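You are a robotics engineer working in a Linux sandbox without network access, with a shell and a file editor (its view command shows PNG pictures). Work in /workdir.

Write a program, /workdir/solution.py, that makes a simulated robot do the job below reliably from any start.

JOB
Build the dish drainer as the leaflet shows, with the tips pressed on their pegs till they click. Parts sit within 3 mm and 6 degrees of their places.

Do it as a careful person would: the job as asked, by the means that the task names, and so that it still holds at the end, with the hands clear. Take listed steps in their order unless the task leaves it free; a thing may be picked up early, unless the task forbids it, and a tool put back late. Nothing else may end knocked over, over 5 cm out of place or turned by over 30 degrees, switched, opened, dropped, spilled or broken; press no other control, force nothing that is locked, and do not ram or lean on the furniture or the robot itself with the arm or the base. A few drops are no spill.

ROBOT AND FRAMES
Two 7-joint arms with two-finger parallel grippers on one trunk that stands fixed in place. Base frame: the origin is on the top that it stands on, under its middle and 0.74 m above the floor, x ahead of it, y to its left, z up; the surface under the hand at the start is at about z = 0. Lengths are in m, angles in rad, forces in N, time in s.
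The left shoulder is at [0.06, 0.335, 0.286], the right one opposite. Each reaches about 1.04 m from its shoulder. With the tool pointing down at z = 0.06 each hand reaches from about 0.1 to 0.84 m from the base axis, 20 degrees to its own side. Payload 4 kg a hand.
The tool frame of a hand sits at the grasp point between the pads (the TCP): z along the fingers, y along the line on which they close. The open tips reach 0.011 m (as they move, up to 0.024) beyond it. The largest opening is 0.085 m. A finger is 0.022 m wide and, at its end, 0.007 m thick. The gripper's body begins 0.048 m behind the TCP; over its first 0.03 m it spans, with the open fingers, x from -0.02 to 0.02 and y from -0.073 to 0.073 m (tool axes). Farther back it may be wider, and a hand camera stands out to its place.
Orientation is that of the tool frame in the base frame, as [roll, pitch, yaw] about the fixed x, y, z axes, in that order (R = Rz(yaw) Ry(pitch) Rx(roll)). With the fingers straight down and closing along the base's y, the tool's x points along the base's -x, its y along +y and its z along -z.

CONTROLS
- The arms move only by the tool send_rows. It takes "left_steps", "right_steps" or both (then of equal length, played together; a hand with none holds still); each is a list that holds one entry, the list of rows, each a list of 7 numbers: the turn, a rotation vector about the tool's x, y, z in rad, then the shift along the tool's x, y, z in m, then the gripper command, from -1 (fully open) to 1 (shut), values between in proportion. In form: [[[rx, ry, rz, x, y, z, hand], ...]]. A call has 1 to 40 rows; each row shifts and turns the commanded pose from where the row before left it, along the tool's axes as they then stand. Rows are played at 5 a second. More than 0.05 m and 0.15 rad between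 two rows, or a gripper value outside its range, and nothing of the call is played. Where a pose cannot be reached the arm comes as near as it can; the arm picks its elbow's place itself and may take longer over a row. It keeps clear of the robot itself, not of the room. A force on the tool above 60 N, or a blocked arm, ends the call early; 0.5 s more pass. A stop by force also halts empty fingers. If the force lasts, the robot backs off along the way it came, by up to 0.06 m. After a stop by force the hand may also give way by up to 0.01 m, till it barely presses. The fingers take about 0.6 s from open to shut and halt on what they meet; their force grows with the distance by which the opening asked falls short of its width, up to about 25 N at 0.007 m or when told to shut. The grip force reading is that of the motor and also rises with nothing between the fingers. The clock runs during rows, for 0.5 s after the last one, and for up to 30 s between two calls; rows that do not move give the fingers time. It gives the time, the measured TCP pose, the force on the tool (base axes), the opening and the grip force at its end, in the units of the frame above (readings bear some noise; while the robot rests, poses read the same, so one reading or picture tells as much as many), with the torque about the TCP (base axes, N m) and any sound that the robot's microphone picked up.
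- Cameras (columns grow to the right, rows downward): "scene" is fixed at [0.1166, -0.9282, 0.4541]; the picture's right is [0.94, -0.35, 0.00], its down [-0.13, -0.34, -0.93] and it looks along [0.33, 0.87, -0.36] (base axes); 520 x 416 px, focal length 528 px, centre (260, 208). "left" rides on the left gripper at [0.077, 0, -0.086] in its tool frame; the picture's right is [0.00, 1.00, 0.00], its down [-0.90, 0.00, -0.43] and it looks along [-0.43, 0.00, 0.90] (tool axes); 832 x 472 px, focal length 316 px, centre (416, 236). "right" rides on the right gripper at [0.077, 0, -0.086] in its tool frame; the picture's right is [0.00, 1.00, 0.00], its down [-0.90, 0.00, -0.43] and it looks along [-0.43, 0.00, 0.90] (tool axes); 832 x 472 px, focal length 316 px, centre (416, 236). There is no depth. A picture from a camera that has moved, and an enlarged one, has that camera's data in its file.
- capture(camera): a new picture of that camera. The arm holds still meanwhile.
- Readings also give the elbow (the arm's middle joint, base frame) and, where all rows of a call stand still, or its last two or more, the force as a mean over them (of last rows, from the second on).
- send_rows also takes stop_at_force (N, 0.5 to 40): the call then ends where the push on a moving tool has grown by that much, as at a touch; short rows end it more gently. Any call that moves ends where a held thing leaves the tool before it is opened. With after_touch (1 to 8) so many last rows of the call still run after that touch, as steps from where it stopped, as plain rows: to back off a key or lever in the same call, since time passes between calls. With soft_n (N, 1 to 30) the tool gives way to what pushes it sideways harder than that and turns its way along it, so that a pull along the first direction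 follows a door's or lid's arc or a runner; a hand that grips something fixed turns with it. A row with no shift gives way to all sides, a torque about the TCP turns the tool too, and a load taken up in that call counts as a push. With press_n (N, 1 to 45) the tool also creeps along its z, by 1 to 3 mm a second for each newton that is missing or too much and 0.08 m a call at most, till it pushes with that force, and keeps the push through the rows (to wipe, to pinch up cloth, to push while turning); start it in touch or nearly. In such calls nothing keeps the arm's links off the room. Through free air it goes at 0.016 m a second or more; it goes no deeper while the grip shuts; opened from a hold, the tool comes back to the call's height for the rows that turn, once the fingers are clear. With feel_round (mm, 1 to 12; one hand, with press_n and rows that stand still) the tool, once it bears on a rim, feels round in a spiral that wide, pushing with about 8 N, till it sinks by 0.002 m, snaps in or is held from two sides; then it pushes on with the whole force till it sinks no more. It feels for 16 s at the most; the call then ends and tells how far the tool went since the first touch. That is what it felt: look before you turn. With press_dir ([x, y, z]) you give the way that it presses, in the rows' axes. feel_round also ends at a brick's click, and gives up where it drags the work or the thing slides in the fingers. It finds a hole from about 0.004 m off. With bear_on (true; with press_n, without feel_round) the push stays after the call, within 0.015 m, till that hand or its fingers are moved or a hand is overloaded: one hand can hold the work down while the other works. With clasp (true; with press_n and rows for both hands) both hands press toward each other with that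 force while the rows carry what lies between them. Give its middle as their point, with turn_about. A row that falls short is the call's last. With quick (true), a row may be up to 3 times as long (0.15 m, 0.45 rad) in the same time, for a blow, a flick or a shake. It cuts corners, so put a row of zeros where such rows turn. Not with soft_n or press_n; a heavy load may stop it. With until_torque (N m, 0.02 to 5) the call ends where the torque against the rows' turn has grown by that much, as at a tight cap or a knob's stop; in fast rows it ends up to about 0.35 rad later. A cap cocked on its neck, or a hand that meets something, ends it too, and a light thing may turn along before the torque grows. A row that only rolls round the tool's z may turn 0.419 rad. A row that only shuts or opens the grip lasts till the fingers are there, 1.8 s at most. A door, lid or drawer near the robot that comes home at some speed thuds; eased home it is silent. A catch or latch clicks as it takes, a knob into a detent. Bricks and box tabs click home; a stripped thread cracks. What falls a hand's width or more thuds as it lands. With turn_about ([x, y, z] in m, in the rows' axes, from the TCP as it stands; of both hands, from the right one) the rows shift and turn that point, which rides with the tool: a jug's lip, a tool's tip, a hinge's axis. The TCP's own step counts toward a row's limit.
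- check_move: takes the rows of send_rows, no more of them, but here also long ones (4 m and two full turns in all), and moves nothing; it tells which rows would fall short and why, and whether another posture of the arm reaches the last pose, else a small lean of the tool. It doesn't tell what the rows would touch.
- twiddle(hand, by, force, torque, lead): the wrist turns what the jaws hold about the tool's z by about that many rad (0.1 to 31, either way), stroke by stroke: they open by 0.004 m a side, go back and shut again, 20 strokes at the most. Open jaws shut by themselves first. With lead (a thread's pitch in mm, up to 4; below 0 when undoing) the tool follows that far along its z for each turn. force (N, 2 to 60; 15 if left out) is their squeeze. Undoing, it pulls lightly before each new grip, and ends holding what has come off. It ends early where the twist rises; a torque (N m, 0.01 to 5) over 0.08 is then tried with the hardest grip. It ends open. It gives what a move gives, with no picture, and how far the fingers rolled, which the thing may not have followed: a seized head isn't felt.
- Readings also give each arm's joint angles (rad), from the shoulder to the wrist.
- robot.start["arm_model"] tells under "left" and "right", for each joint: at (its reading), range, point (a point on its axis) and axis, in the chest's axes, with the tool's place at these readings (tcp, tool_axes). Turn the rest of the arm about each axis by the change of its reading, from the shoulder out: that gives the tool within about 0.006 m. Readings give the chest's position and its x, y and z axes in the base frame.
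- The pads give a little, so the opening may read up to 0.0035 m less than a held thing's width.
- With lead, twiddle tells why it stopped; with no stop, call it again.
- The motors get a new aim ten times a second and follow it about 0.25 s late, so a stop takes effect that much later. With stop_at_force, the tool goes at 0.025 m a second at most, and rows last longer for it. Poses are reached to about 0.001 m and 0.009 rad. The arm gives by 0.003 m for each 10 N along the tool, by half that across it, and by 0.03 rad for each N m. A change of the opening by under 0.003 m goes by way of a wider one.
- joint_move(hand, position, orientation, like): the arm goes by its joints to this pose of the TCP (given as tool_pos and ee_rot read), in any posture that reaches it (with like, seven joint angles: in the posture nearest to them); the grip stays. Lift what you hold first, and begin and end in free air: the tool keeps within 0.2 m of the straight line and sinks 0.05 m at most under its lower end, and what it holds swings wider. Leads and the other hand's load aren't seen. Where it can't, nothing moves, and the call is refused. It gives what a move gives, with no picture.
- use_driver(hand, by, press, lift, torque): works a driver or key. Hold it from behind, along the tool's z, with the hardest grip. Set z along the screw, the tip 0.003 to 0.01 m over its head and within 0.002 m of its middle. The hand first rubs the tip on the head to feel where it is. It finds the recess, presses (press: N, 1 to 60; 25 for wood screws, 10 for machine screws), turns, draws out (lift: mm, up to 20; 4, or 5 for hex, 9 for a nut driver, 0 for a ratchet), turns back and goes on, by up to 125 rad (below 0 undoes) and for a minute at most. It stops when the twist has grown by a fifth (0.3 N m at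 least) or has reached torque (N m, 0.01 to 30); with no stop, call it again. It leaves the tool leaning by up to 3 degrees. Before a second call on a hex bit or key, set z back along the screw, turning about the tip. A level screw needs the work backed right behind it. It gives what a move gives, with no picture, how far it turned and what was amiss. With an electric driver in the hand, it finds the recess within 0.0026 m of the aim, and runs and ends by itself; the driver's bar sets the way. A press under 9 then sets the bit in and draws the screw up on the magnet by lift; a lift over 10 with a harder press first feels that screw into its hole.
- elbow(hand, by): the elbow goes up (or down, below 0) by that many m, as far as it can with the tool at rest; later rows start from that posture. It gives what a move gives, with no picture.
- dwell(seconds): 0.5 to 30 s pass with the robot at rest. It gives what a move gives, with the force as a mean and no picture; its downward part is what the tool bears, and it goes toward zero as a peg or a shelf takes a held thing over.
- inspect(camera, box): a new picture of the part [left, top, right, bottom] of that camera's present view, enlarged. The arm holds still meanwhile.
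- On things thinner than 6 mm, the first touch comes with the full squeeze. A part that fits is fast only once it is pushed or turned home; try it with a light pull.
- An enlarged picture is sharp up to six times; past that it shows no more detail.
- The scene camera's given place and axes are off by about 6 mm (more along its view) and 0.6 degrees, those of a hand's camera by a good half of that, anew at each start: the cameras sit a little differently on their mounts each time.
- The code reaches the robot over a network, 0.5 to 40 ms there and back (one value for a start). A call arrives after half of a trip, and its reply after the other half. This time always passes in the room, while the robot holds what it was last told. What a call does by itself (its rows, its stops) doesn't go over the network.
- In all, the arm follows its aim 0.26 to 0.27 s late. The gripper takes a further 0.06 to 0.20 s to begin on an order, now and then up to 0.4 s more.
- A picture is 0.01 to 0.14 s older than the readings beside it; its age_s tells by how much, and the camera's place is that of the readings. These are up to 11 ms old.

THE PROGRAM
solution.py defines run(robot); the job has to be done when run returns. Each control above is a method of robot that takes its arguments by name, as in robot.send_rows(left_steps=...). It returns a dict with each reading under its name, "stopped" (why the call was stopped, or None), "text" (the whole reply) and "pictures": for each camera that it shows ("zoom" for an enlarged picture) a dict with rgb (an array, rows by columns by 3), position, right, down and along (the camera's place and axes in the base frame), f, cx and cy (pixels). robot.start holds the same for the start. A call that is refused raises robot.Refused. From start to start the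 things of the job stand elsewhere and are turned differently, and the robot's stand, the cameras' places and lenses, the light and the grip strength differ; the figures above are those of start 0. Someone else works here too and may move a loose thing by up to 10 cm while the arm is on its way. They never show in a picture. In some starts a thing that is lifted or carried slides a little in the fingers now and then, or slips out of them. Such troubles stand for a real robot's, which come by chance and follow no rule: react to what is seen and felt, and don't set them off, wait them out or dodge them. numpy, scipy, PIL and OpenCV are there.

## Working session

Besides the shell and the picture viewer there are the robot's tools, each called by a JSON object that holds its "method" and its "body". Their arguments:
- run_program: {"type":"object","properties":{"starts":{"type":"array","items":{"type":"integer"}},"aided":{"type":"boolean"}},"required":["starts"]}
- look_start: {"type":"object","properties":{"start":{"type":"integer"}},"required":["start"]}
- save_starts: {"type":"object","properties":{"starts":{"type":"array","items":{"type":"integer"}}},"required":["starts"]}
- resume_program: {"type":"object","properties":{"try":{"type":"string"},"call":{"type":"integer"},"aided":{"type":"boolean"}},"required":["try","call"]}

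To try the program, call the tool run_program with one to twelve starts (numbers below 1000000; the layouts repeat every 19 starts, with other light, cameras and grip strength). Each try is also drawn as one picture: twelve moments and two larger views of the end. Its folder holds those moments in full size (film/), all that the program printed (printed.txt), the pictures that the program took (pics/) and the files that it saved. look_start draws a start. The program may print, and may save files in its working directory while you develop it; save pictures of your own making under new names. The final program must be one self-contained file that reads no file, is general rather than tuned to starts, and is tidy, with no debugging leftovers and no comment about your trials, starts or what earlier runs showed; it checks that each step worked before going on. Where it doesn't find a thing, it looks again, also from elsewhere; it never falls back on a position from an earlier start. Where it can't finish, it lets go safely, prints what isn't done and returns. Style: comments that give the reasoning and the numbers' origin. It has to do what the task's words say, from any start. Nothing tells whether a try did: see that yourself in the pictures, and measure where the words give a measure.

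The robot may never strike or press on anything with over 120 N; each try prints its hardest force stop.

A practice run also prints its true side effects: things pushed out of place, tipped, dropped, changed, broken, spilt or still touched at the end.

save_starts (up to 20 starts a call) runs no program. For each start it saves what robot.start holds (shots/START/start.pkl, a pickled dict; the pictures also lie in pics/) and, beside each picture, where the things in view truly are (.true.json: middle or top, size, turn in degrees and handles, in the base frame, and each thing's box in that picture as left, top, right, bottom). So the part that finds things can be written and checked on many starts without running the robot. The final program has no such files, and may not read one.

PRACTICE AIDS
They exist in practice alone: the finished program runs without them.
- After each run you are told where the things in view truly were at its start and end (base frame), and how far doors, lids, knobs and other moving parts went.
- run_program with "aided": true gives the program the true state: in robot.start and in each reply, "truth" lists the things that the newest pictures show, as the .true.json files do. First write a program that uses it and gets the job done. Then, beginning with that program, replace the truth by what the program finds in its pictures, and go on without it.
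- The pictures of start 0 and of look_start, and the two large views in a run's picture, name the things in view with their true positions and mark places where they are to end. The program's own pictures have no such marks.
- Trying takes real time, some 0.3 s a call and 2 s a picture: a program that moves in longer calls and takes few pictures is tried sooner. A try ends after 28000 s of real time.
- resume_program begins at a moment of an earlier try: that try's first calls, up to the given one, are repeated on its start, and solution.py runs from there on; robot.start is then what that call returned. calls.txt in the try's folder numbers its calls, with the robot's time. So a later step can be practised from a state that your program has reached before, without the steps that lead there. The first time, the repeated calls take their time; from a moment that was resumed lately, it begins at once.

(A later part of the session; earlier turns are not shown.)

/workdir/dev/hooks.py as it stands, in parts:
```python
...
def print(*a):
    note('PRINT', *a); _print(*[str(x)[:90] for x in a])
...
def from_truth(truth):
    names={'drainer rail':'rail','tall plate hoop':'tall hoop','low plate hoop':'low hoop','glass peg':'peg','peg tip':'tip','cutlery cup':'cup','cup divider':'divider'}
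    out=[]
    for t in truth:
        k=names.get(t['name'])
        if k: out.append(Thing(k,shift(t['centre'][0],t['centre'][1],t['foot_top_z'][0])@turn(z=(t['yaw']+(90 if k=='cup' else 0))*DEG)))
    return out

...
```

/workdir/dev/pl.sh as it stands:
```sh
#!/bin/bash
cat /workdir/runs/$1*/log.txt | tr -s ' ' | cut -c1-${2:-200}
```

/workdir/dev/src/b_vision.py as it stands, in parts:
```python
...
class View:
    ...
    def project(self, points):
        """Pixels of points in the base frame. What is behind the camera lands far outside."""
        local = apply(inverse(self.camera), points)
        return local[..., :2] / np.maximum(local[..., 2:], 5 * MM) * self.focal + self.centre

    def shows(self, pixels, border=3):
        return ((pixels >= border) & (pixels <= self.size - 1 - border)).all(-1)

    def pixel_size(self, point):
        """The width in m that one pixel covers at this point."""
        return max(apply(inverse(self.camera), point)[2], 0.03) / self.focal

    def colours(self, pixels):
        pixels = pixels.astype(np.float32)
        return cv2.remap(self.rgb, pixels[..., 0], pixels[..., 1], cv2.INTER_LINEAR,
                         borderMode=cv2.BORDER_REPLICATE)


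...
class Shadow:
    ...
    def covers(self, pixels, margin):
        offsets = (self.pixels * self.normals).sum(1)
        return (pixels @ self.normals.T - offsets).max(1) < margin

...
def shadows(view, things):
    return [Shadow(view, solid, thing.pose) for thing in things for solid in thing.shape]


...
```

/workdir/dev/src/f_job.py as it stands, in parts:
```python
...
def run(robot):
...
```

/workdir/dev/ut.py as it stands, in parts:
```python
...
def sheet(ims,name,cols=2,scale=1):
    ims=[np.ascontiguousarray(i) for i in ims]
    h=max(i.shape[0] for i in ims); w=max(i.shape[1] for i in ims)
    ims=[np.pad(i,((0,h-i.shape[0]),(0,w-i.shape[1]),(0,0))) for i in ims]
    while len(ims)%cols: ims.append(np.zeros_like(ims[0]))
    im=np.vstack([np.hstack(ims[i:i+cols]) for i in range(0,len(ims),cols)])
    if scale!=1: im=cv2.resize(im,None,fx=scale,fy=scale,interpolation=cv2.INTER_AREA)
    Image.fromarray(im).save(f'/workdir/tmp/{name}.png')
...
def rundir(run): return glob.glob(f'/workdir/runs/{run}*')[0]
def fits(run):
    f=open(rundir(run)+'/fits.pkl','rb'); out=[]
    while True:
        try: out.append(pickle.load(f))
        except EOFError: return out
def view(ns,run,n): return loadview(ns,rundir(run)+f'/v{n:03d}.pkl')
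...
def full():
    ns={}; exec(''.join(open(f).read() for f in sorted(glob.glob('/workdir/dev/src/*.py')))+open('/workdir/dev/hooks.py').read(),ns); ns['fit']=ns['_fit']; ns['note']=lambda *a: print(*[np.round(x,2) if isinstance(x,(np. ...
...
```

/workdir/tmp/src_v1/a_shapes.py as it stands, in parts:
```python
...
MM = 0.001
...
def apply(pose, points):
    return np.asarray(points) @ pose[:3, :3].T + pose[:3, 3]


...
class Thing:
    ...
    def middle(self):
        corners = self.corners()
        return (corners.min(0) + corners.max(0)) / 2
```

View /workdir/tmp/o.png

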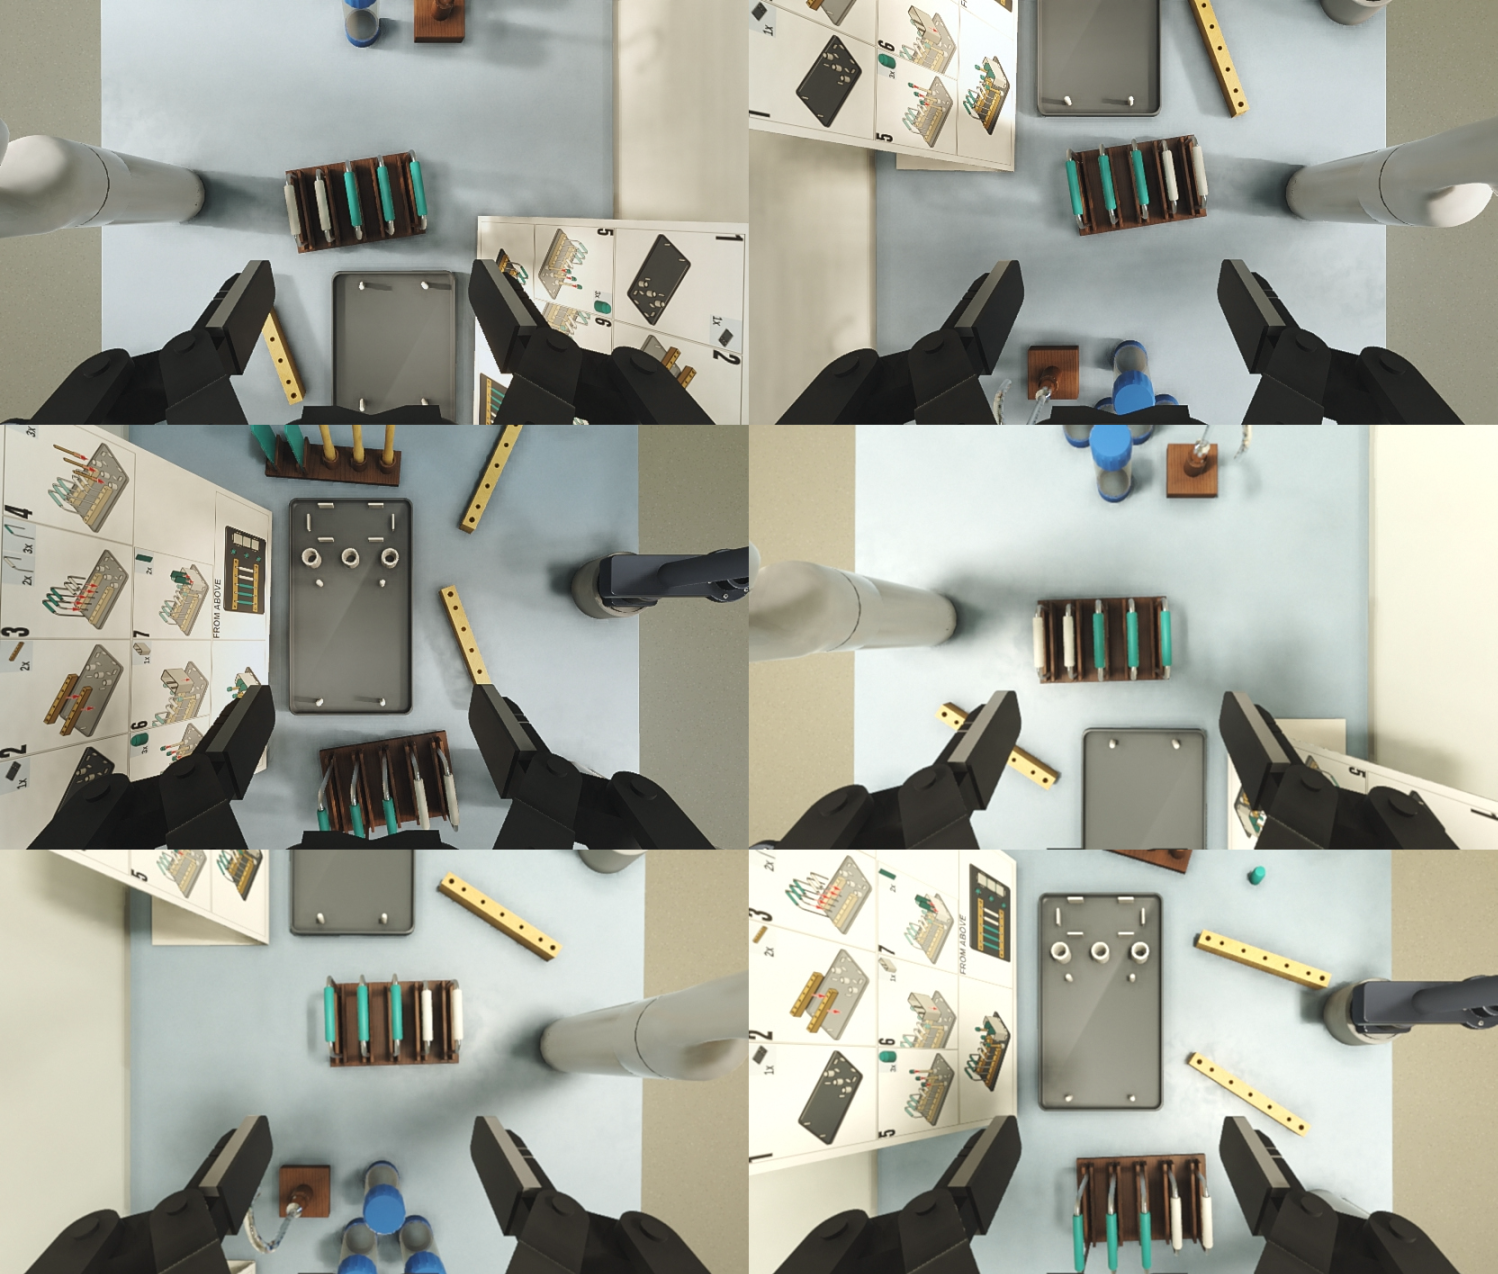

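```bash
cd /workdir/dev; ./pl.sh 017_start110 150 | grep -B7 -A6 DROPPED; echo; ./pl.sh 017_start111 150 | sed -n '/^tip 3/,/^CHECKPOINT.*cup/p' | grep -v "base\|drainer"| tail -42 | head -30;  echo; ./pl.sh 017_start112 150 | sed -n '/^tip 3/,/^CHECKPOINT.*cup/p' | grep -v "base\|drainer" | head -20
```

```text
 placed [ 0.06 -0.51 0.17 0.23 0.57 0.07] miss 0.6 0.99 0.93 19 
CHECKPOINT 58 rail 2 real 328
rail 2 left cost 4.69 [234.19 233.8 28.81 180. 15. -81.65] [364.53 30.11 37.29 180. 15. -89.93] 172.6
 pre-pick [ 0.36 0.8 -0.02 -0. 0. -0.01] 0.99 20
 between [ 0.23 0.06 -0.11 -0.01 -0.07 -0.03] 1.0 0.45 0.97 21
 closed 21.9 29.9 [ 1. -0.3 -0.2] [-1.34 -0.3 0.31]
 STOPPED stopped in row 13 (left hand): the held thing left the tool; the commanded pose is now the measured one
 DROPPED !! [364.76 86.98 66.41 0.31 -0.18 90.47] 0.0 190.6
PRINT rail 2: it is not in the fingers
CHECKPOINT 68 trouble real 353
 gone tall hoop [439.19 350.52 7.81 0.85 0.03 86.58] 0.34
 found tall hoop (414 -125 8 | 0 0 170) 0.40 (415 -78 6 | 89 0 -10) 0.39
 found rail (337 132 8 | 0 0 92) 0.86
 found tall hoop (437 350 7 | 1 0 86) 0.82 (459 377 7 | 0 0 -3) 0.30

 room 8.22
 sink 9 -> [0.26 1.02 8.61] [-0.5 -0.4 -0.2]
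 sink 0 -> [-1.04 1.42 0.81] [-0.1 1. 1.4]
 sink -8 -> [-0.46 2.23 -0.19] [0.4 0. 0.5]
 sink -8 -> [ 1.07 3.69 -1.69] [-0.5 0.9 11.5]
 sink -8 -> [ 0.34 3.56 -8.79] [-0.4 -0.5 8.7]
 again !!
 held [ 1.68 0.35 -3.1 0.11 -9.76 0.03] 0.68 0.03 85 !!
 held [ 0.08 0.03 -0.11 0.01 -0.24 0. ] 0.48 0.07 86 
 held [ 0.84 0.32 -3.78 0.12 -0.93 0.02] 1.0 0.02 86 !!
 held [-0.05 0.03 -0.14 0.01 -0.24 0. ] 0.65 0.06 87 
 held [-0.13 0.02 -0.43 0. -0.67 -0. ] 0.65 0.06 87 
 room 9.0
 sink 9 -> [-0.74 -0.3 8.56] [0.4 1. 0.1]
 sink 0 -> [-1.4 -0.76 -0.44] [0.2 0.1 1. ]
 sink -8 -> [-1. -0.46 -7.64] [-0.1 0.2 -0.2]
 sink -8 -> [-0.81 -0.33 -7.34] [-0.4 0.5 -0.7]
 sink -8 -> [-1.2 -0.56 -8.44] [ 0.1 -0.6 0.2]
 again !!
 held [-0.06 0.2 -0.5 0.05 -0.67 0.02] 0.76 0.06 88 
 held [-0.14 -0.02 -0.22 -0.01 -0.24 -0. ] 0.74 0.06 89 
 room 9.27
 sink 9 -> [-0.81 -0.92 10.64] [0.5 1. 0.5]
 sink 0 -> [-0.78 -1.35 -0.55] [ 0.8 -0.1 0. ]
 sink -8 -> [-0.15 -1.15 -9.25] [-0.3 -0.3 0.4]
 sink -8 -> [-0.15 -1.15 -9.25] [-0.3 -0.3 0.4]
 sink -8 -> [-0.15 -1.15 -9.25] [-0.3 -0.3 0.4]
 again !!
 held [-0.1 0.06 -0.59 -0. -0.98 0.01] 0.8 0.06 90 
 held [-0.12 -0.05 -0.1 -0.04 -0.02 -0. ] 0.79 0.06 91 

tip 3 right cost 0.26 [ 353.1 -385.62 26.42 -180. 0. 75. ] [ 352.27 -94.86 120.56 -180. 0. 135.02] 586.6
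 pre-pick [ 0.17 0.35 -0.13 -0. 0. -0. ] 0.91 79
 between [-0.06 -0.53 -0.21 -0.84 0.31 -0.02] 0.81 0.08 0.79 80
 closed 20.6 39.8 [ 0.5 0.9 -0.5] [-1.37 0.37 -0.99]
 held [ 1.86 -0.21 -3.29 -0.03 -9.24 -0. ] 0.59 0.05 81 !!
 held [ 0.45 0.04 0.12 0.01 -0.31 0. ] 0.33 0.07 82 
 held [ 1.57 0.12 1.13 0. 0.2 -0. ] 0.49 0.04 82 
 held [-0.4 -0.01 -0.17 -0. 0.22 -0. ] 0.0 0.05 83 
 held [ 1.17 0.11 -3.39 0.03 7.66 0. ] 0.56 0.04 83 !!
 held [ 1.06 -0.01 0.98 -0. -0.3 0. ] 0.43 0.06 84 
 held [ 0.39 0.23 -3.56 0.08 0.11 0.03] 0.68 0.03 84 !!
 room 7.9
 sink 9 -> [ 0.28 -0.16 9.59] [-0.6 0.1 -0.3]
 sink 0 -> [0.28 0.24 5.19] [0.3 0.1 0.4]
 sink -8 -> [0.87 0.39 5.12] [ 0.6 -0.4 0.6]
 sink -8 -> [1.07 0.79 4.72] [0.1 0. 0. ]
 sink -8 -> [0.92 0.8 3.04] [-0.5 0.1 1.3]
 again !!
 held [ 1.67 0.02 -3.31 -0. -1.86 -0. ] 0.61 0.04 85 !!
 held [ 0.16 0.02 0.04 0. -0.17 0. ] 0.33 0.05 86 
```

```bash
cd /workdir/dev; ./pl.sh 017_start111 150 | sed -n '/^tip 3/,/^CHECKPOINT.*cup/p' | grep -v "base\|drainer"| tail -50 | head -9; python -c "
from ut import *
ns=full()
def crop(r,n):
    v=view(ns,r,n); F=[f for f in fits(r) if f['views']==[n] and f['kind']=='tip']
    p=v.project(ns['Thing']('tip',F[0]['start']).middle()); s=0.04/v.pixel_size(ns['Thing']('tip',F[0]['start']).middle())
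    M=np.float32([[240/s,0,240-p[0]*240/s],[0,240/s,200-p[1]*240/s]])
    return cv2.warpAffine(v.rgb.astype(np.uint8),M,(480,400),flags=cv2.INTER_CUBIC)
sheet([crop(r,n) for r,n in (('017_start112',80),('017_start112',81),('017_start112',82),('017_start112',73),('017_start111',84),('017_start111',86),('017_start110',70),('017_start110',71),('017_start110',72))],'o',3)
"; ./pl.sh 017_start110 | grep -A6 "^tip 1"; ./pl.sh 017_start112 | grep -A6 "^tip 2"
```

```text
 closed 20.6 28.2 [-0.5 0. -0.6] [-0.71 -1.52 0.33]
 held [ 1.9 0.03 -3.26 0.01 -9.35 -0. ] 0.76 0.05 81 !!
 held [ 0.51 -0.09 0.38 0.01 -0.33 0. ] 0.41 0.08 82 
 held [ 1.31 0.01 -3.43 0.04 -1.24 0. ] 0.74 0.03 82 !!
 held [-0.01 -0.03 0.05 0. -0.05 0. ] 0.32 0.08 83 
 held [ 1.04 0.12 -3.65 0.04 -1.02 0. ] 0.48 0.03 83 !!
 held [-0.04 -0.03 -0.03 -0. -0.01 -0. ] 0.24 0.08 84 
 held [ 0.91 -0.01 -3.7 -0. -1. -0. ] 0.45 0.04 84 !!
 room 8.22
tip 1 right cost 0.12 [ 378.76 -344.05 26.42 180. -0. 90. ] [ 475.24 -46.47 120.47 -180. 0. 120.11] 699.8
 pre-pick [ 0.79 0.59 -0.08 -0. 0. 0. ] 0.91 86
 between [-0.16 -0. -0.23 -1.05 0.08 0.07] 0.83 0.08 0.83 87
 closed 20.5 29.5 [ 0.5 -0.7 -0.2] [-0.85 -0.14 2.17]
 held [ 0.32 0.5 -3.82 0.13 -8.22 0. ] 1.0 0.02 88 !!
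 drainer [ 0.31 0.18 -0.06] 0.81 1.46
 held [ 1.19 0.05 0.79 0.01 -0.08 -0. ] 0.58 0.04 89 
tip 2 right cost 0.17 [ 364.86 -319.31 26.42 180. -0. 90. ] [ 414.61 -94.51 120.56 -180. 0. 119.77] 555.5
 pre-pick [ 0.26 0.33 -0.09 -0. 0. -0. ] 0.91 74
 between [ 0.18 -0.04 -0.22 -0.94 0.12 -0.04] 0.84 0.08 0.79 75
 closed 20.7 39.9 [ 0.7 -0.1 -0.4] [ 1.28 -0.23 -0.53]
 held [ 0. -0. -4. -0. 8. -0.] 0.0 0.0 76 !!
 drainer [-0.31 -0.07 0.06] 0.8 1.73
 held [0. 0. 0. 0. 0. 0.] 0.0 0.0 77 Traceback (most recent call last):
  File "<string>", line 9, in <module>
    sheet([crop(r,n) for r,n in (('017_start112',80),('017_start112',81),('017_start112',82),('017_start112',73),('017_start111',84),('017_start111',86),('017_start110',70),('017_start110',71),('017_start110',72))],'o',3)
           ~~~~^^^^^
  File "<string>", line 6, in crop
    p=v.project(ns['Thing']('tip',F[0]['start']).middle()); s=0.04/v.pixel_size(ns['Thing']('tip',F[0]['start']).middle())
                                  ~^^^
IndexError: list index out of range
```

```bash
cd /workdir/dev; cat >> ut.py <<'E'
def crop(ns,r,n,kind,half=0.04,size=(480,400),F=None,which=0,draw=False,gamma=1):
    v=view(ns,r,n); F=[f for f in (F or fits(r)) if f['views']==[n] and f['kind']==kind]
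    T=ns['Thing']; t=T(kind,F[which]['start']); p=v.project(t.middle()); s=half/v.pixel_size(t.middle()); k=size[0]/2/s
    M=np.float32([[k,0,size[0]/2-p[0]*k],[0,k,size[1]/2-p[1]*k]])
    im=cv2.warpAffine((255*(v.rgb/255)**gamma).astype(np.uint8),M,size,flags=cv2.INTER_CUBIC)
    if draw:
        t=T(kind,F[which]['result'][0]) if draw==2 else t
        for look,(P,nn) in ns['outline'](v,t,ns['cover_of'](v,t,[T(*o) for o in F[which]['others'] if o[0]!='robot' and not (o[0]==kind and np.abs(o[1]-t.pose)[:3,3].max()<.015)]),1.5).items():
            for q in v.project(P)@M[:,:2].T+M[:,2]: cv2.circle(im,(int(q[0]),int(q[1])),1,(255,0,0),-1)
    return im
E
python -c "
from ut import *
ns=full()
sheet([crop(ns,r,n,'tip',draw=1) for r,n in (('017_start112',75),('017_start112',76),('017_start112',77),('017_start112',81),('017_start112',82),('017_start111',81),('017_start110',87),('017_start110',88),('017_start110',89))],'o',3)
"
```

```text
(no output)
```

View /workdir/tmp/o.png

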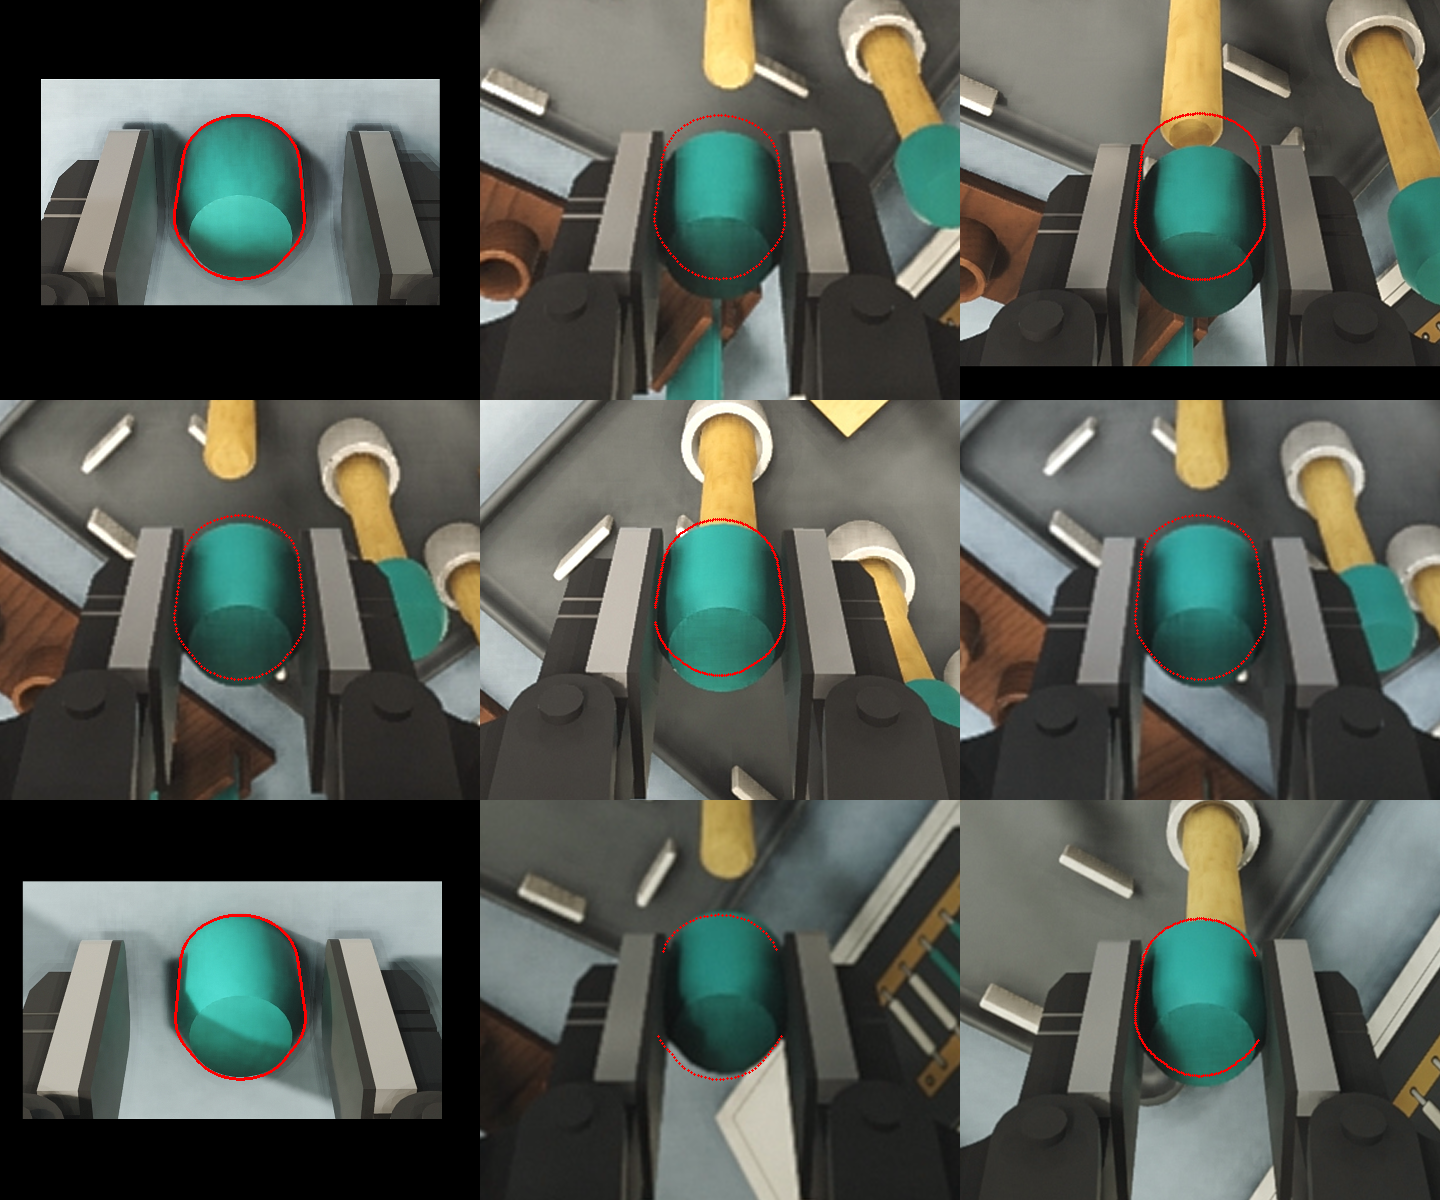

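```bash
cd /workdir/dev; ./pl.sh 017_start105 150 | sed -n '/^tip 3/,$p' | grep -v "base\|drainer" | (head -14; echo ...; tail -22); ./pl.sh 017_start114 150 | grep -A12 "^hoop 2"|grep -v "base\|drainer"; ./pl.sh 017_start114 150 | grep -B3 -A8 "DROPPED"
```

```text
tip 3 right cost 0.16 [ 450.4 -396.47 26.43 180. 0. 105. ] [ 353.4 -144.37 120.7 -180. 0. 119.94] 670.0
 pre-pick [ 0.35 -0.3 -0.15 -0. -0. 0. ] 0.91 96
 between [0. 0. 0. 0. 0. 0.] 0.0 0.0 -0.0 97
PRINT tip 3: it is not between the fingers
CHECKPOINT 358 trouble real 1108
 found tip (519 -448 0 | 0 0 0) 0.91
tip 3 right cost 0.22 [ 519.58 -448.1 26.43 180. -0. 15. ] [ 353.4 -144.37 120.7 -180. 0. 119.94] 691.9
 pre-pick [-0.06 -0.62 0.02 0. 0. -0. ] 0.81 101
 between [0. 0. 0. 0. 0. 0.] 0.0 0.0 0.0 102
PRINT tip 3: it is not between the fingers
CHECKPOINT 373 trouble real 1138
 found tip (519 -448 0 | 0 0 0) 0.91 (444 -250 0 | 0 0 0) 0.28
tip 3 right cost 0.22 [ 519.42 -448.32 26.43 180. -0. 15. ] [ 353.4 -144.37 120.7 -180. 0. 119.94] 717.3
 pre-pick [ 0.1 -0.38 0.01 0. 0. 0. ] 0.73 106
...
hoop 2 left cost 0.23 [ 431.69 369.07 122.48 -179.36 0.03 -82.22] [415.16 124.19 123.18 180. 0. 0.84] 322.7
 pre-pick [-3.89 -0.32 0.05 2.23 0. -0.2 ] 0.96 38
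 between [ 0.07 -0.34 0.32 0.03 0.06 -0.07] 0.95 0.31 0.81 39
 closed 12.1 22.1 [ 0.6 -0.3 0.1] [0.57 0.85 1.21]
 held [ 0.22 0.18 0.01 0.88 -0.15 0.09] 0.79 0.25 40 
 held [ 0.26 -0.06 -0.01 0.19 0.35 0.04] 0.82 0.27 41 
 room 5.3
 sink 17 -> [-1.16 -1.23 17.2 ] [-0.1 0.3 0.1]
 sink 3 -> [-0.85 -0.97 3.2 ] [-0.2 -0.7 -0.8]
 sink -2 -> [-0.53 -1.48 -0.3 ] [0.2 0. 0.9]
 closed 21.0 21.4 [-0.2 -0.5 1.9] [ 1.52 -1.41 -0.36]
 heard thud
 STOPPED stopped in row 19 (right hand): the held thing left the tool; the commanded pose is now the measured one
 DROPPED !! [ 343.91 -198.08 148.6 -0.51 -18.6 69.64] 0.0 644.5
PRINT tip 3: it is not in the fingers
CHECKPOINT 341 trouble real 1056
 found tip (216 -268 0 | 0 0 0) 0.87 (523 -13 0 | 0 0 0) 0.23
tip 3 right cost 3.7 [ 219.98 -266.44 28.84 -180. 15. 30. ] [ 348.96 -42.49 122.93 -180. 15. 135.12] 657.4
 pre-pick [-1.21 -1.89 0.01 0. 0. 0. ] 0.57 83
 between [-0.73 -0.02 0.06 0.15 0.07 0. ] 0.35 0.08 0.5 84
PRINT tip 3: it is not between the fingers
CHECKPOINT 356 trouble real 1088
```

```bash
cd /workdir/dev; ./pl.sh 017_start105 150 | grep -A22 "^cup " | grep -v "base\|drainer"; ./pl.sh 017_start114 150 | grep -A22 "^hoop 2"|grep -v "base\|drainer" | tail -8;  ./pl.sh 017_start115 150 | grep "placed" | tail -1; python -c "
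from ut import *
ns=full()
sheet([crop(ns,r,n,'tip',draw=1,size=(400,300)) for r,n in (('017_start105',96),('017_start105',97),('017_start105',101),('017_start105',102),('017_start114',83),('017_start114',84))],'o',3)
"
```

```text
cup right cost 0.28 [ 621.39 -455.79 78.64 180. -0. 14.26] [ 415.38 -226.95 86.26 180. -0. 0.09] 822.7
 pre-pick [ 0.45 -0.56 0.12 0. 0. -0.07] 0.76 126
 between [-0.26 -0.77 -1.11 -0.29 0.22 0.15] 0.71 0.77 0.82 127
 closed 3.1 40.1 [0.4 0.3 0.2] [-0.41 -0.34 0.54]
 held [ 0.72 -0.16 -0.71 0.12 -0.16 -0.07] 0.94 0.26 128 
 held [-0.01 -0.04 -0.06 0.12 -0.28 0.01] 0.98 0.58 129 
 room 22.0
 sink 6 -> [ 0.89 0.41 11.54] [-0.2 0.3 -0.6]
 STOPPED stopped in row 2 (right hand): it sank and bears again, or is held from two sides; the commanded pose is now the measured one
 felt round !! the right tool went since the first touch: [-0.0001, -0.0013, -0.0106] | stopped in row 2 (right hand): it sank and bears again, or is 
 sink 6 -> [-0.44 -1.15 0.79] [-1.1 0.1 1.1]
 sink 3 -> [-0.44 -1.15 0.79] [-1.1 0.1 1.1]
 sink -2 -> [-0.49 -1.15 0.79] [-0.2 0. -0.2]
 placed [ 0.18 -0.02 -0.29 0.02 0.14 0.66] miss 0.4 0.95 0.16 130 
PRINT cup: it is not in its seat
CHECKPOINT 464 trouble real 1345
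 found cup (416 -228 33 | 90 0 -178) 0.22 (460 -165 79 | 179 0 88) 0.16
 found cup (433 -692 64 | 0 89 0) 0.56 (453 510 65 | -1 89 0) 0.51
PRINT cup: there is none that a hand can get at
CHECKPOINT 489 trouble real 1476
CHECKPOINT 489 divider 1 real 1476
PRINT hoop 2: there is none that a hand can get at
CHECKPOINT 169 trouble real 622
CHECKPOINT 169 hoop 1 real 622
hoop 1 left cost 0.24 [ 389.69 363.44 122.47 -178.87 0.05 -82.44] [415.02 160.05 123.18 180. 0. 0.81] 362.3
 pre-pick [-4.45 -0.15 0.03 2.72 -0. 0.01] 0.96 43
 between [-0.33 -0.47 0.28 0.05 0.05 -0.05] 0.95 0.31 0.8 44
 closed 12.0 21.9 [ 0.5 -0.2 -0.4] [ 0.27 -0.11 0.42]
 held [-0.01 0.16 0.48 0.69 -0.04 0.15] 0.83 0.26 45 
 placed [ 1.25 -0.22 -0.21 -0.16 0.05 0.27] miss 1.31 0.97 0.24 89 
```

View /workdir/tmp/o.png

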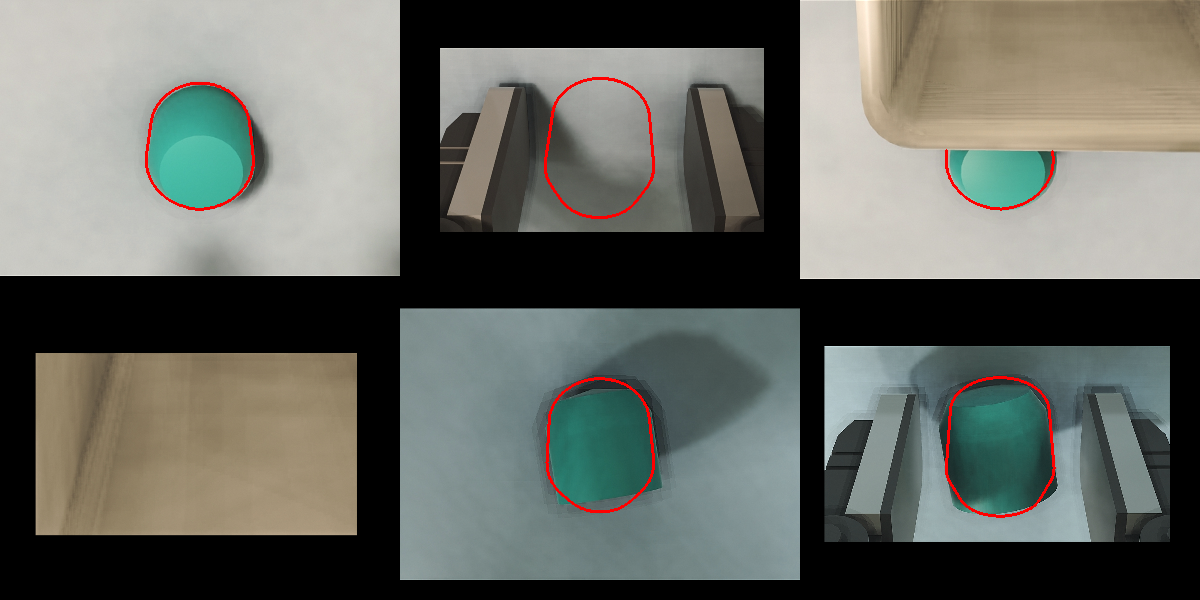

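```bash
cd /workdir/dev; ./pl.sh 017_start107 150 | sed -n '/^hoop 3/,$p' | grep -v "base\|drainer\|room" | (head -12; echo ...; tail -24); echo; ./pl.sh 017_start116 150 | sed -n '/^hoop 5/,$p' | grep -v "base\|drainer\|room" | head -22
```

```text
hoop 3 left cost 0.27 [ 595.39 329.68 122.48 179.06 -0.02 -105.03] [414.5 88.29 123.06 180. 0. 0.06] 254.3
 pre-pick [-1.13 1.48 0.08 0.7 0. -0.05] 0.96 30
 between [ 0.14 -0.4 0.2 -0.01 -0.09 0.04] 0.93 0.31 0.81 31
 closed 11.9 22.7 [-1. 0.1 -0.1] [0.19 1. 0.07]
 held [ 0.28 -0.37 0.57 0.18 -0.9 -0.21] 0.69 0.26 32 
 held [-0.24 -0.03 0.26 0.13 0.02 -0.02] 0.76 0.28 33 
 sink 17 -> [-0.38 0.75 20.79] [-0.2 0.4 -0.2]
 felt round !! the left tool went since the first touch: [-0.0017, -0.0017, -0.0023]
 sink 17 -> [-1.45 -0.93 18.49] [0.6 0.6 0.3]
 sink 3 -> [-1.18 -1.06 18.09] [0.3 0.1 0.1]
 stuck !!
 sink 3 -> [-1.85 -1.86 17.39] [-0.3 -0.6 0. ]
...
4 -0.7]
 sink 3 -> [-0.51 -0.35 2.75] [-0.2 0.9 -0.3]
 sink -2 -> [-0.64 -1.06 -0.25] [-0.1 0.3 0.1]
 STOPPED stopped in row 6 (left hand): the torque grew by the amount asked; the commanded pose is now the measured one
 placed [0.21 0.06 0.08 0.02 0.38 0.82] miss 0.53 0.94 0.96 49 
CHECKPOINT 216 hoop 1 real 943
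hoop 1 left cost 0.75 [ 594.22 328.92 122.67 -167.4 -3.45 -105.08] [414.24 160.21 123.06 180. 0. 0.6 ] 507.4
 pre-pick [-1.44 1.27 -0. -0. -0. -1.34] -0.1 50
PRINT hoop 1: it is not where it was
CHECKPOINT 219 trouble real 950
 found tall hoop (579 357 7 | 0 0 39) 0.43 (484 371 7 | 0 0 73) 0.18
hoop 1 left cost 0.42 [578.96 358.23 122.48 179.74 -0. 39.35] [414.24 160.21 123.06 180. 0. 0.6 ] 525.1
 pre-pick [-1.72 1.91 0.01 0.78 0. -0.07] -0.23 54
PRINT hoop 1: it is not where it was
CHECKPOINT 231 trouble real 990
 found tall hoop (577 339 7 | 0 0 40) 0.18 (579 366 7 | 0 0 40) 0.14
 found tall hoop (470 -82 14 | 90 0 -1) 0.23 (565 386 7 | 0 0 166) 0.20
PRINT there is no free way for the hand
PRINT Not done: ['hoop 1', 'hoop 5', 'peg 1', 'peg 2', 'peg 3', 'tip 1', 'tip 2', 'tip 3', 'cup', 'divider 1', 'divider 2']

hoop 5 left cost 0.27 [370.21 314.97 87.49 179.26 0.02 -87.32] [414.58 16.25 88.19 180. 0. 0.49] 409.6
 pre-pick [ 0.46 3.08 0.02 -0.89 -0.01 -0.68] 0.8 48
 between [-0.16 -0.31 0.1 -0.03 -0.24 -0.61] 0.65 0.29 0.65 49
 closed 12.3 27.1 [-0.3 0.2 -0.5] [-0.24 -0.39 0.59]
 held [-0.81 -0.24 -4.17 3.82 0.97 -0.01] 0.32 0.12 50 !!
 held [ 0.11 0.04 0.09 0.08 -0.23 -0.04] 0.27 0.26 51 
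 held [ 0.16 0.2 -3.43 0.27 -9. 0.1 ] 0.32 0.12 51 !!
 held [-0.02 0.1 0.1 0.04 -0.31 -0.05] 0.29 0.25 52 
 held [ 0.34 0.35 -4.04 -3.24 -0.82 -0.46] 0.47 0.12 52 !!
 held [ 0.06 -0.02 0.09 0.21 -0.34 0.02] 0.34 0.24 53 
 held [ 0.28 0.2 -3.86 0.81 -0.77 0.4 ] 0.41 0.13 53 !!
 sink 17 -> [ 1.18 -0.54 17.36] [ 0.6 0.9 -1.5]
 sink 3 -> [ 2.08 -0.24 3.76] [3. 0.7 3.3]
 sink -2 -> [ 2.36 -0.64 2.06] [ 1.7 -0.3 0.1]
 placed [-0.02 0.02 0.09 -0.23 -0.01 1.47] miss 0.31 0.37 0.45 54 
PRINT hoop 5: it is not in its seat
CHECKPOINT 210 trouble real 804
 found low hoop (411 280 7 | 0 0 88) 0.64 (496 -111 14 | 90 0 0) 0.64
hoop 5 left cost 0.25 [411.42 280.21 87.5 179.7 -0. -91.38] [415.16 16.05 88.19 180. 0. 0.74] 478.8
 pre-pick [ 0.27 2.08 0.03 -0.52 0.01 3.18] 0.72 58
 between [-0.08 0.19 0.02 -0.04 -0.1 0.09] 0.36 0.29 0.56 59
PRINT hoop 5: it is not between the fingers
```

```bash
cd /workdir/dev; python -c "
from ut import *
ns=full()
import subprocess
for r in ('017_start107',):
    print(subprocess.run('./pl.sh %s 130 | grep -E \"held|placed|pre-pick|PRINT|DROP\" | tail -22'%r,shell=True,capture_output=True,text=True).stdout)
"
```

```text
 held [-0.11 -0.05 0.27 -0.64 0.18 -0.02] 0.69 0.25 37 
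 held [-0.13 -0.14 0.16 -2.73 0.16 -0. ] 0.69 0.24 37 !!
 STOPPED stopped in row 2 (left hand): it sank and bears again, or is held from two sides; the commanded pose is now the measured 
 held [ 0.5 -0.04 -0.32 -0.97 0.25 0.12] 0.7 0.24 38 
 held [-0.17 -0.02 0.27 -1.21 0.27 0.08] 0.67 0.26 39 
 held [-0.31 -0.05 0.66 -1.86 0.99 -0.01] 0.67 0.26 39 
 STOPPED stopped in row 2 (left hand): it sank and bears again, or is held from two sides; the commanded pose is now the measured 
PRINT hoop 3: it does not go in
 pre-pick [-0.85 1.19 0.08 0.65 0. -0.27] 0.96 40
 held [ 0.2 -0.33 -0. -0.29 0.37 -0.23] 0.85 0.27 42 
 held [-0.25 0.09 0. 0.15 -0.52 0.06] 0.82 0.27 43 
 placed [ 0.27 0.47 -0.04 0.05 0.36 1.52] miss 0.69 0.96 0.96 44 
 pre-pick [ 0.25 0.84 0.04 -0.04 -0. -0.22] 0.92 45
 held [ 0.33 -0.3 0.17 -1.85 0.25 -0.18] 0.8 0.22 47 
 held [-0.03 0.06 0.07 -1.38 0.22 -0.04] 0.85 0.26 48 
 placed [0.21 0.06 0.08 0.02 0.38 0.82] miss 0.53 0.94 0.96 49 
 pre-pick [-1.44 1.27 -0. -0. -0. -1.34] -0.1 50
PRINT hoop 1: it is not where it was
 pre-pick [-1.72 1.91 0.01 0.78 0. -0.07] -0.23 54
PRINT hoop 1: it is not where it was
PRINT there is no free way for the hand
PRINT Not done: ['hoop 1', 'hoop 5', 'peg 1', 'peg 2', 'peg 3', 'tip 1', 'tip 2', 'tip 3', 'cup', 'divider 1', 'divider 2']
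```

```bash
cd /workdir/dev; python -c "
from ut import *
ns=full()
sheet([crop(ns,r,n,k,half=h,draw=d,size=(500,520)) for r,n,k,h,d in (('017_start107',33,'tall hoop',.04,2),('017_start107',35,'tall hoop',.04,2),('017_start107',39,'tall hoop',.04,2),('017_start116',48,'low hoop',.07,2),('017_start116',49,'low hoop',.05,2),('017_start116',50,'low hoop',.05,1))],'o',3)
"
```

```text
(no output)
```

View /workdir/tmp/o.png

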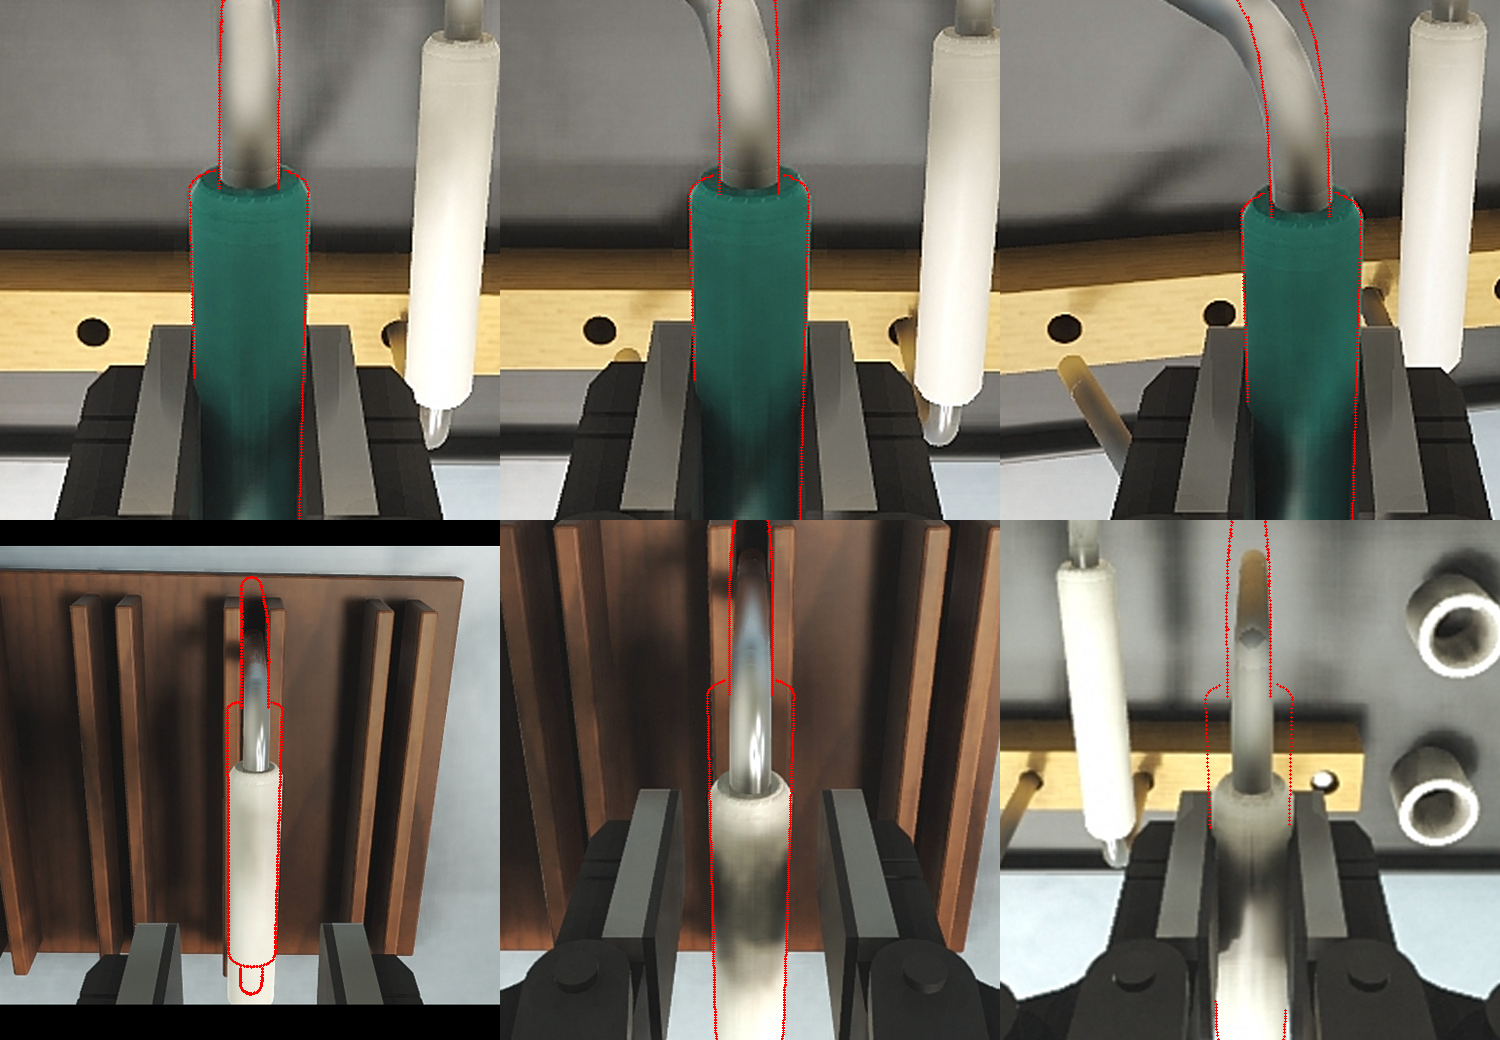

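```bash
cd /workdir/dev; cat > ../tmp/sets.py <<'E'
import sys,time,json,itertools; sys.path.insert(0,'/workdir/dev')
from ut import *
import ut
ns=full(); globals().update({k:v for k,v in ns.items() if k not in ('view','print')})
vw=lambda r,n: ut.view(ns,r,n)
def truth(s):
    T={}
    for f in glob.glob(f'/workdir/shots/{s%19}/pics/*.true.json'):
        for t in json.load(open(f))['things']: T[(t['name'],tuple(t['centre']))]=t
    return list(T.values())
def survey(run):
    d=rundir(run); vs=[vw(run,k) for k in range(1,7)]
    for f in sorted(glob.glob(d+'/v*.pkl'))[::-1]:
        p=pickle.load(open(f,'rb'))
        for v in vs:
            if v.side==p['side'] and v.lens.scale==1: v.lens.offset=p['offset']; v.lens.scale=p['scale']
        if all(v.lens.scale!=1 for v in vs): break
    for k,v in enumerate(vs): v.number=k+1
    return vs
RUNS=['015_start%d'%s for s in (101,102,103)]+['017_start%d'%s for s in range(105,117) if s!=108]
E
cat > ../tmp/t10.py <<'E'
from sets import *
for run in RUNS:
    s=int(run[-3:]); things=from_truth(truth(s)); vs=survey(run); line=run[-3:]
    for side in (0,3):
      acc={}
      for v in vs[side:side+3]:
        g=np.mgrid[0.1:0.55:0.01,-0.7:0.5:0.01].reshape(2,-1).T; px=v.project(np.c_[g,0*g[:,0]]); px=px[v.shows(px)]
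        c=v.colours(px[:,None])[:,0]; c=c[c.sum(1)>np.median(c.sum(1))*.7]; ref=np.median(c,0)
        L=np.log(c+8)-np.log(ref+8); acc.setdefault('table',[]).append(L[L[:,0]-L[:,2]<.35]); acc.setdefault('ref',[]).append(ref)
        for t in things:
            P={'low hoop':[(x,y,70) for x in range(-25,26,3) for y in (-3,0,3)],'cup':[(x,y,79.5) for x in range(-55,56,5) for y in (-12,0,12)]}.get(t.kind)
            if P is None: continue
            px=v.project(apply(t.pose,np.array(P)*MM)); ok=v.shows(px)
            for sh in shadows(v,[v.fingers]): ok&=~sh.covers(px,6)
            if ok.any(): acc.setdefault(t.kind,[]).append(np.log(v.colours(px[ok][:,None])[:,0]+8)-np.log(ref+8))
      k='low hoop' if side==0 else 'cup'
      q=lambda a,p:' '.join('%5.2f'%x for x in np.percentile(a,p))
      T=np.vstack(acc['table']); W=np.vstack(acc.get(k,[np.zeros((1,3))]))
      line+=' | '+str(np.mean(acc['ref'],0).round().astype(int))+' tab '+q(T[:,0]-T[:,2],[5,80,90])+' '+k[:3]+' '+q(W[:,0]-W[:,2],[5,50,95])+' G '+q(W[:,1],[5,50])
    print(line)
E
cd ../tmp; python t10.py
```

```text
101 | [159 172 172] tab -0.08  0.07  0.08 low  0.13  0.16  0.19 G  0.02  0.25 | [168 179 184] tab -0.05  0.04  0.10 cup  0.17  0.24  0.28 G -1.31 -0.55
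102 | [168 179 181] tab -0.05  0.07  0.09 low  0.13  0.17  0.20 G -0.10  0.12 | [168 179 183] tab -0.06  0.03  0.10 cup  0.14  0.18  0.26 G -0.90 -0.21
103 | [136 151 157] tab -0.07  0.06  0.09 low  0.18  0.20  0.22 G -0.05  0.18 | [145 157 167] tab -0.08  0.04  0.10 cup  0.17  0.21  0.24 G -1.33 -0.54
105 | [165 179 180] tab -0.03  0.03  0.13 low  0.08  0.12  0.19 G  0.10  0.24 | [187 184 176] tab -0.03  0.02  0.11 cup  0.16  0.26  0.33 G -0.78 -0.32
106 | [175 189 190] tab -0.03  0.04  0.09 low  0.12  0.14  0.16 G  0.12  0.21 | [198 219 224] tab -0.04  0.09  0.13 cup  0.15  0.20  0.27 G -0.84 -0.14
107 | [155 161 160] tab -0.08  0.04  0.08 low  0.10  0.11  0.14 G  0.20  0.30 | [163 171 174] tab -0.07  0.04  0.11 cup  0.20  0.26  0.29 G -1.08 -0.67
109 | [149 159 155] tab -0.09  0.12  0.14 low  0.12  0.15  0.18 G -0.16  0.04 | [176 181 176] tab -0.06  0.06  0.16 cup  0.15  0.24  0.28 G -1.02 -0.64
110 | [158 170 165] tab -0.07  0.08  0.09 low  0.11  0.15  0.19 G  0.04  0.22 | [150 151 144] tab -0.15 -0.02 -0.01 cup  0.06  0.21  0.35 G -0.65 -0.25
111 | [150 165 166] tab -0.07  0.07  0.10 low  0.12  0.15  0.18 G  0.13  0.30 | [182 190 194] tab -0.08  0.02  0.09 cup  0.13  0.21  0.27 G -1.18 -0.44
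112 | [164 180 180] tab -0.04  0.04  0.11 low  0.14  0.16  0.21 G  0.01  0.17 | [195 200 198] tab -0.05  0.03  0.10 cup  0.16  0.26  0.31 G -1.02 -0.45
113 | [189 200 192] tab -0.04  0.10  0.12 low  0.06  0.13  0.18 G -0.03  0.17 | [199 186 171] tab -0.04  0.03  0.11 cup  0.12  0.24  0.35 G -0.82 -0.27
114 | [171 181 173] tab -0.07  0.06  0.10 low  0.10  0.13  0.17 G -0.00  0.18 | [170 187 191] tab -0.06  0.05  0.12 cup  0.17  0.26  0.30 G -0.96 -0.62
115 | [149 159 157] tab -0.10  0.05  0.07 low  0.13  0.16  0.18 G  0.03  0.20 | [178 186 185] tab -0.05  0.04  0.11 cup  0.18  0.27  0.33 G -1.47 -0.58
116 | [166 179 177] tab -0.08  0.05  0.09 low  0.15  0.17  0.19 G -0.04  0.20 | [171 172 167] tab -0.07  0.01  0.10 cup  0.15  0.19  0.27 G -1.21 -0.29
```

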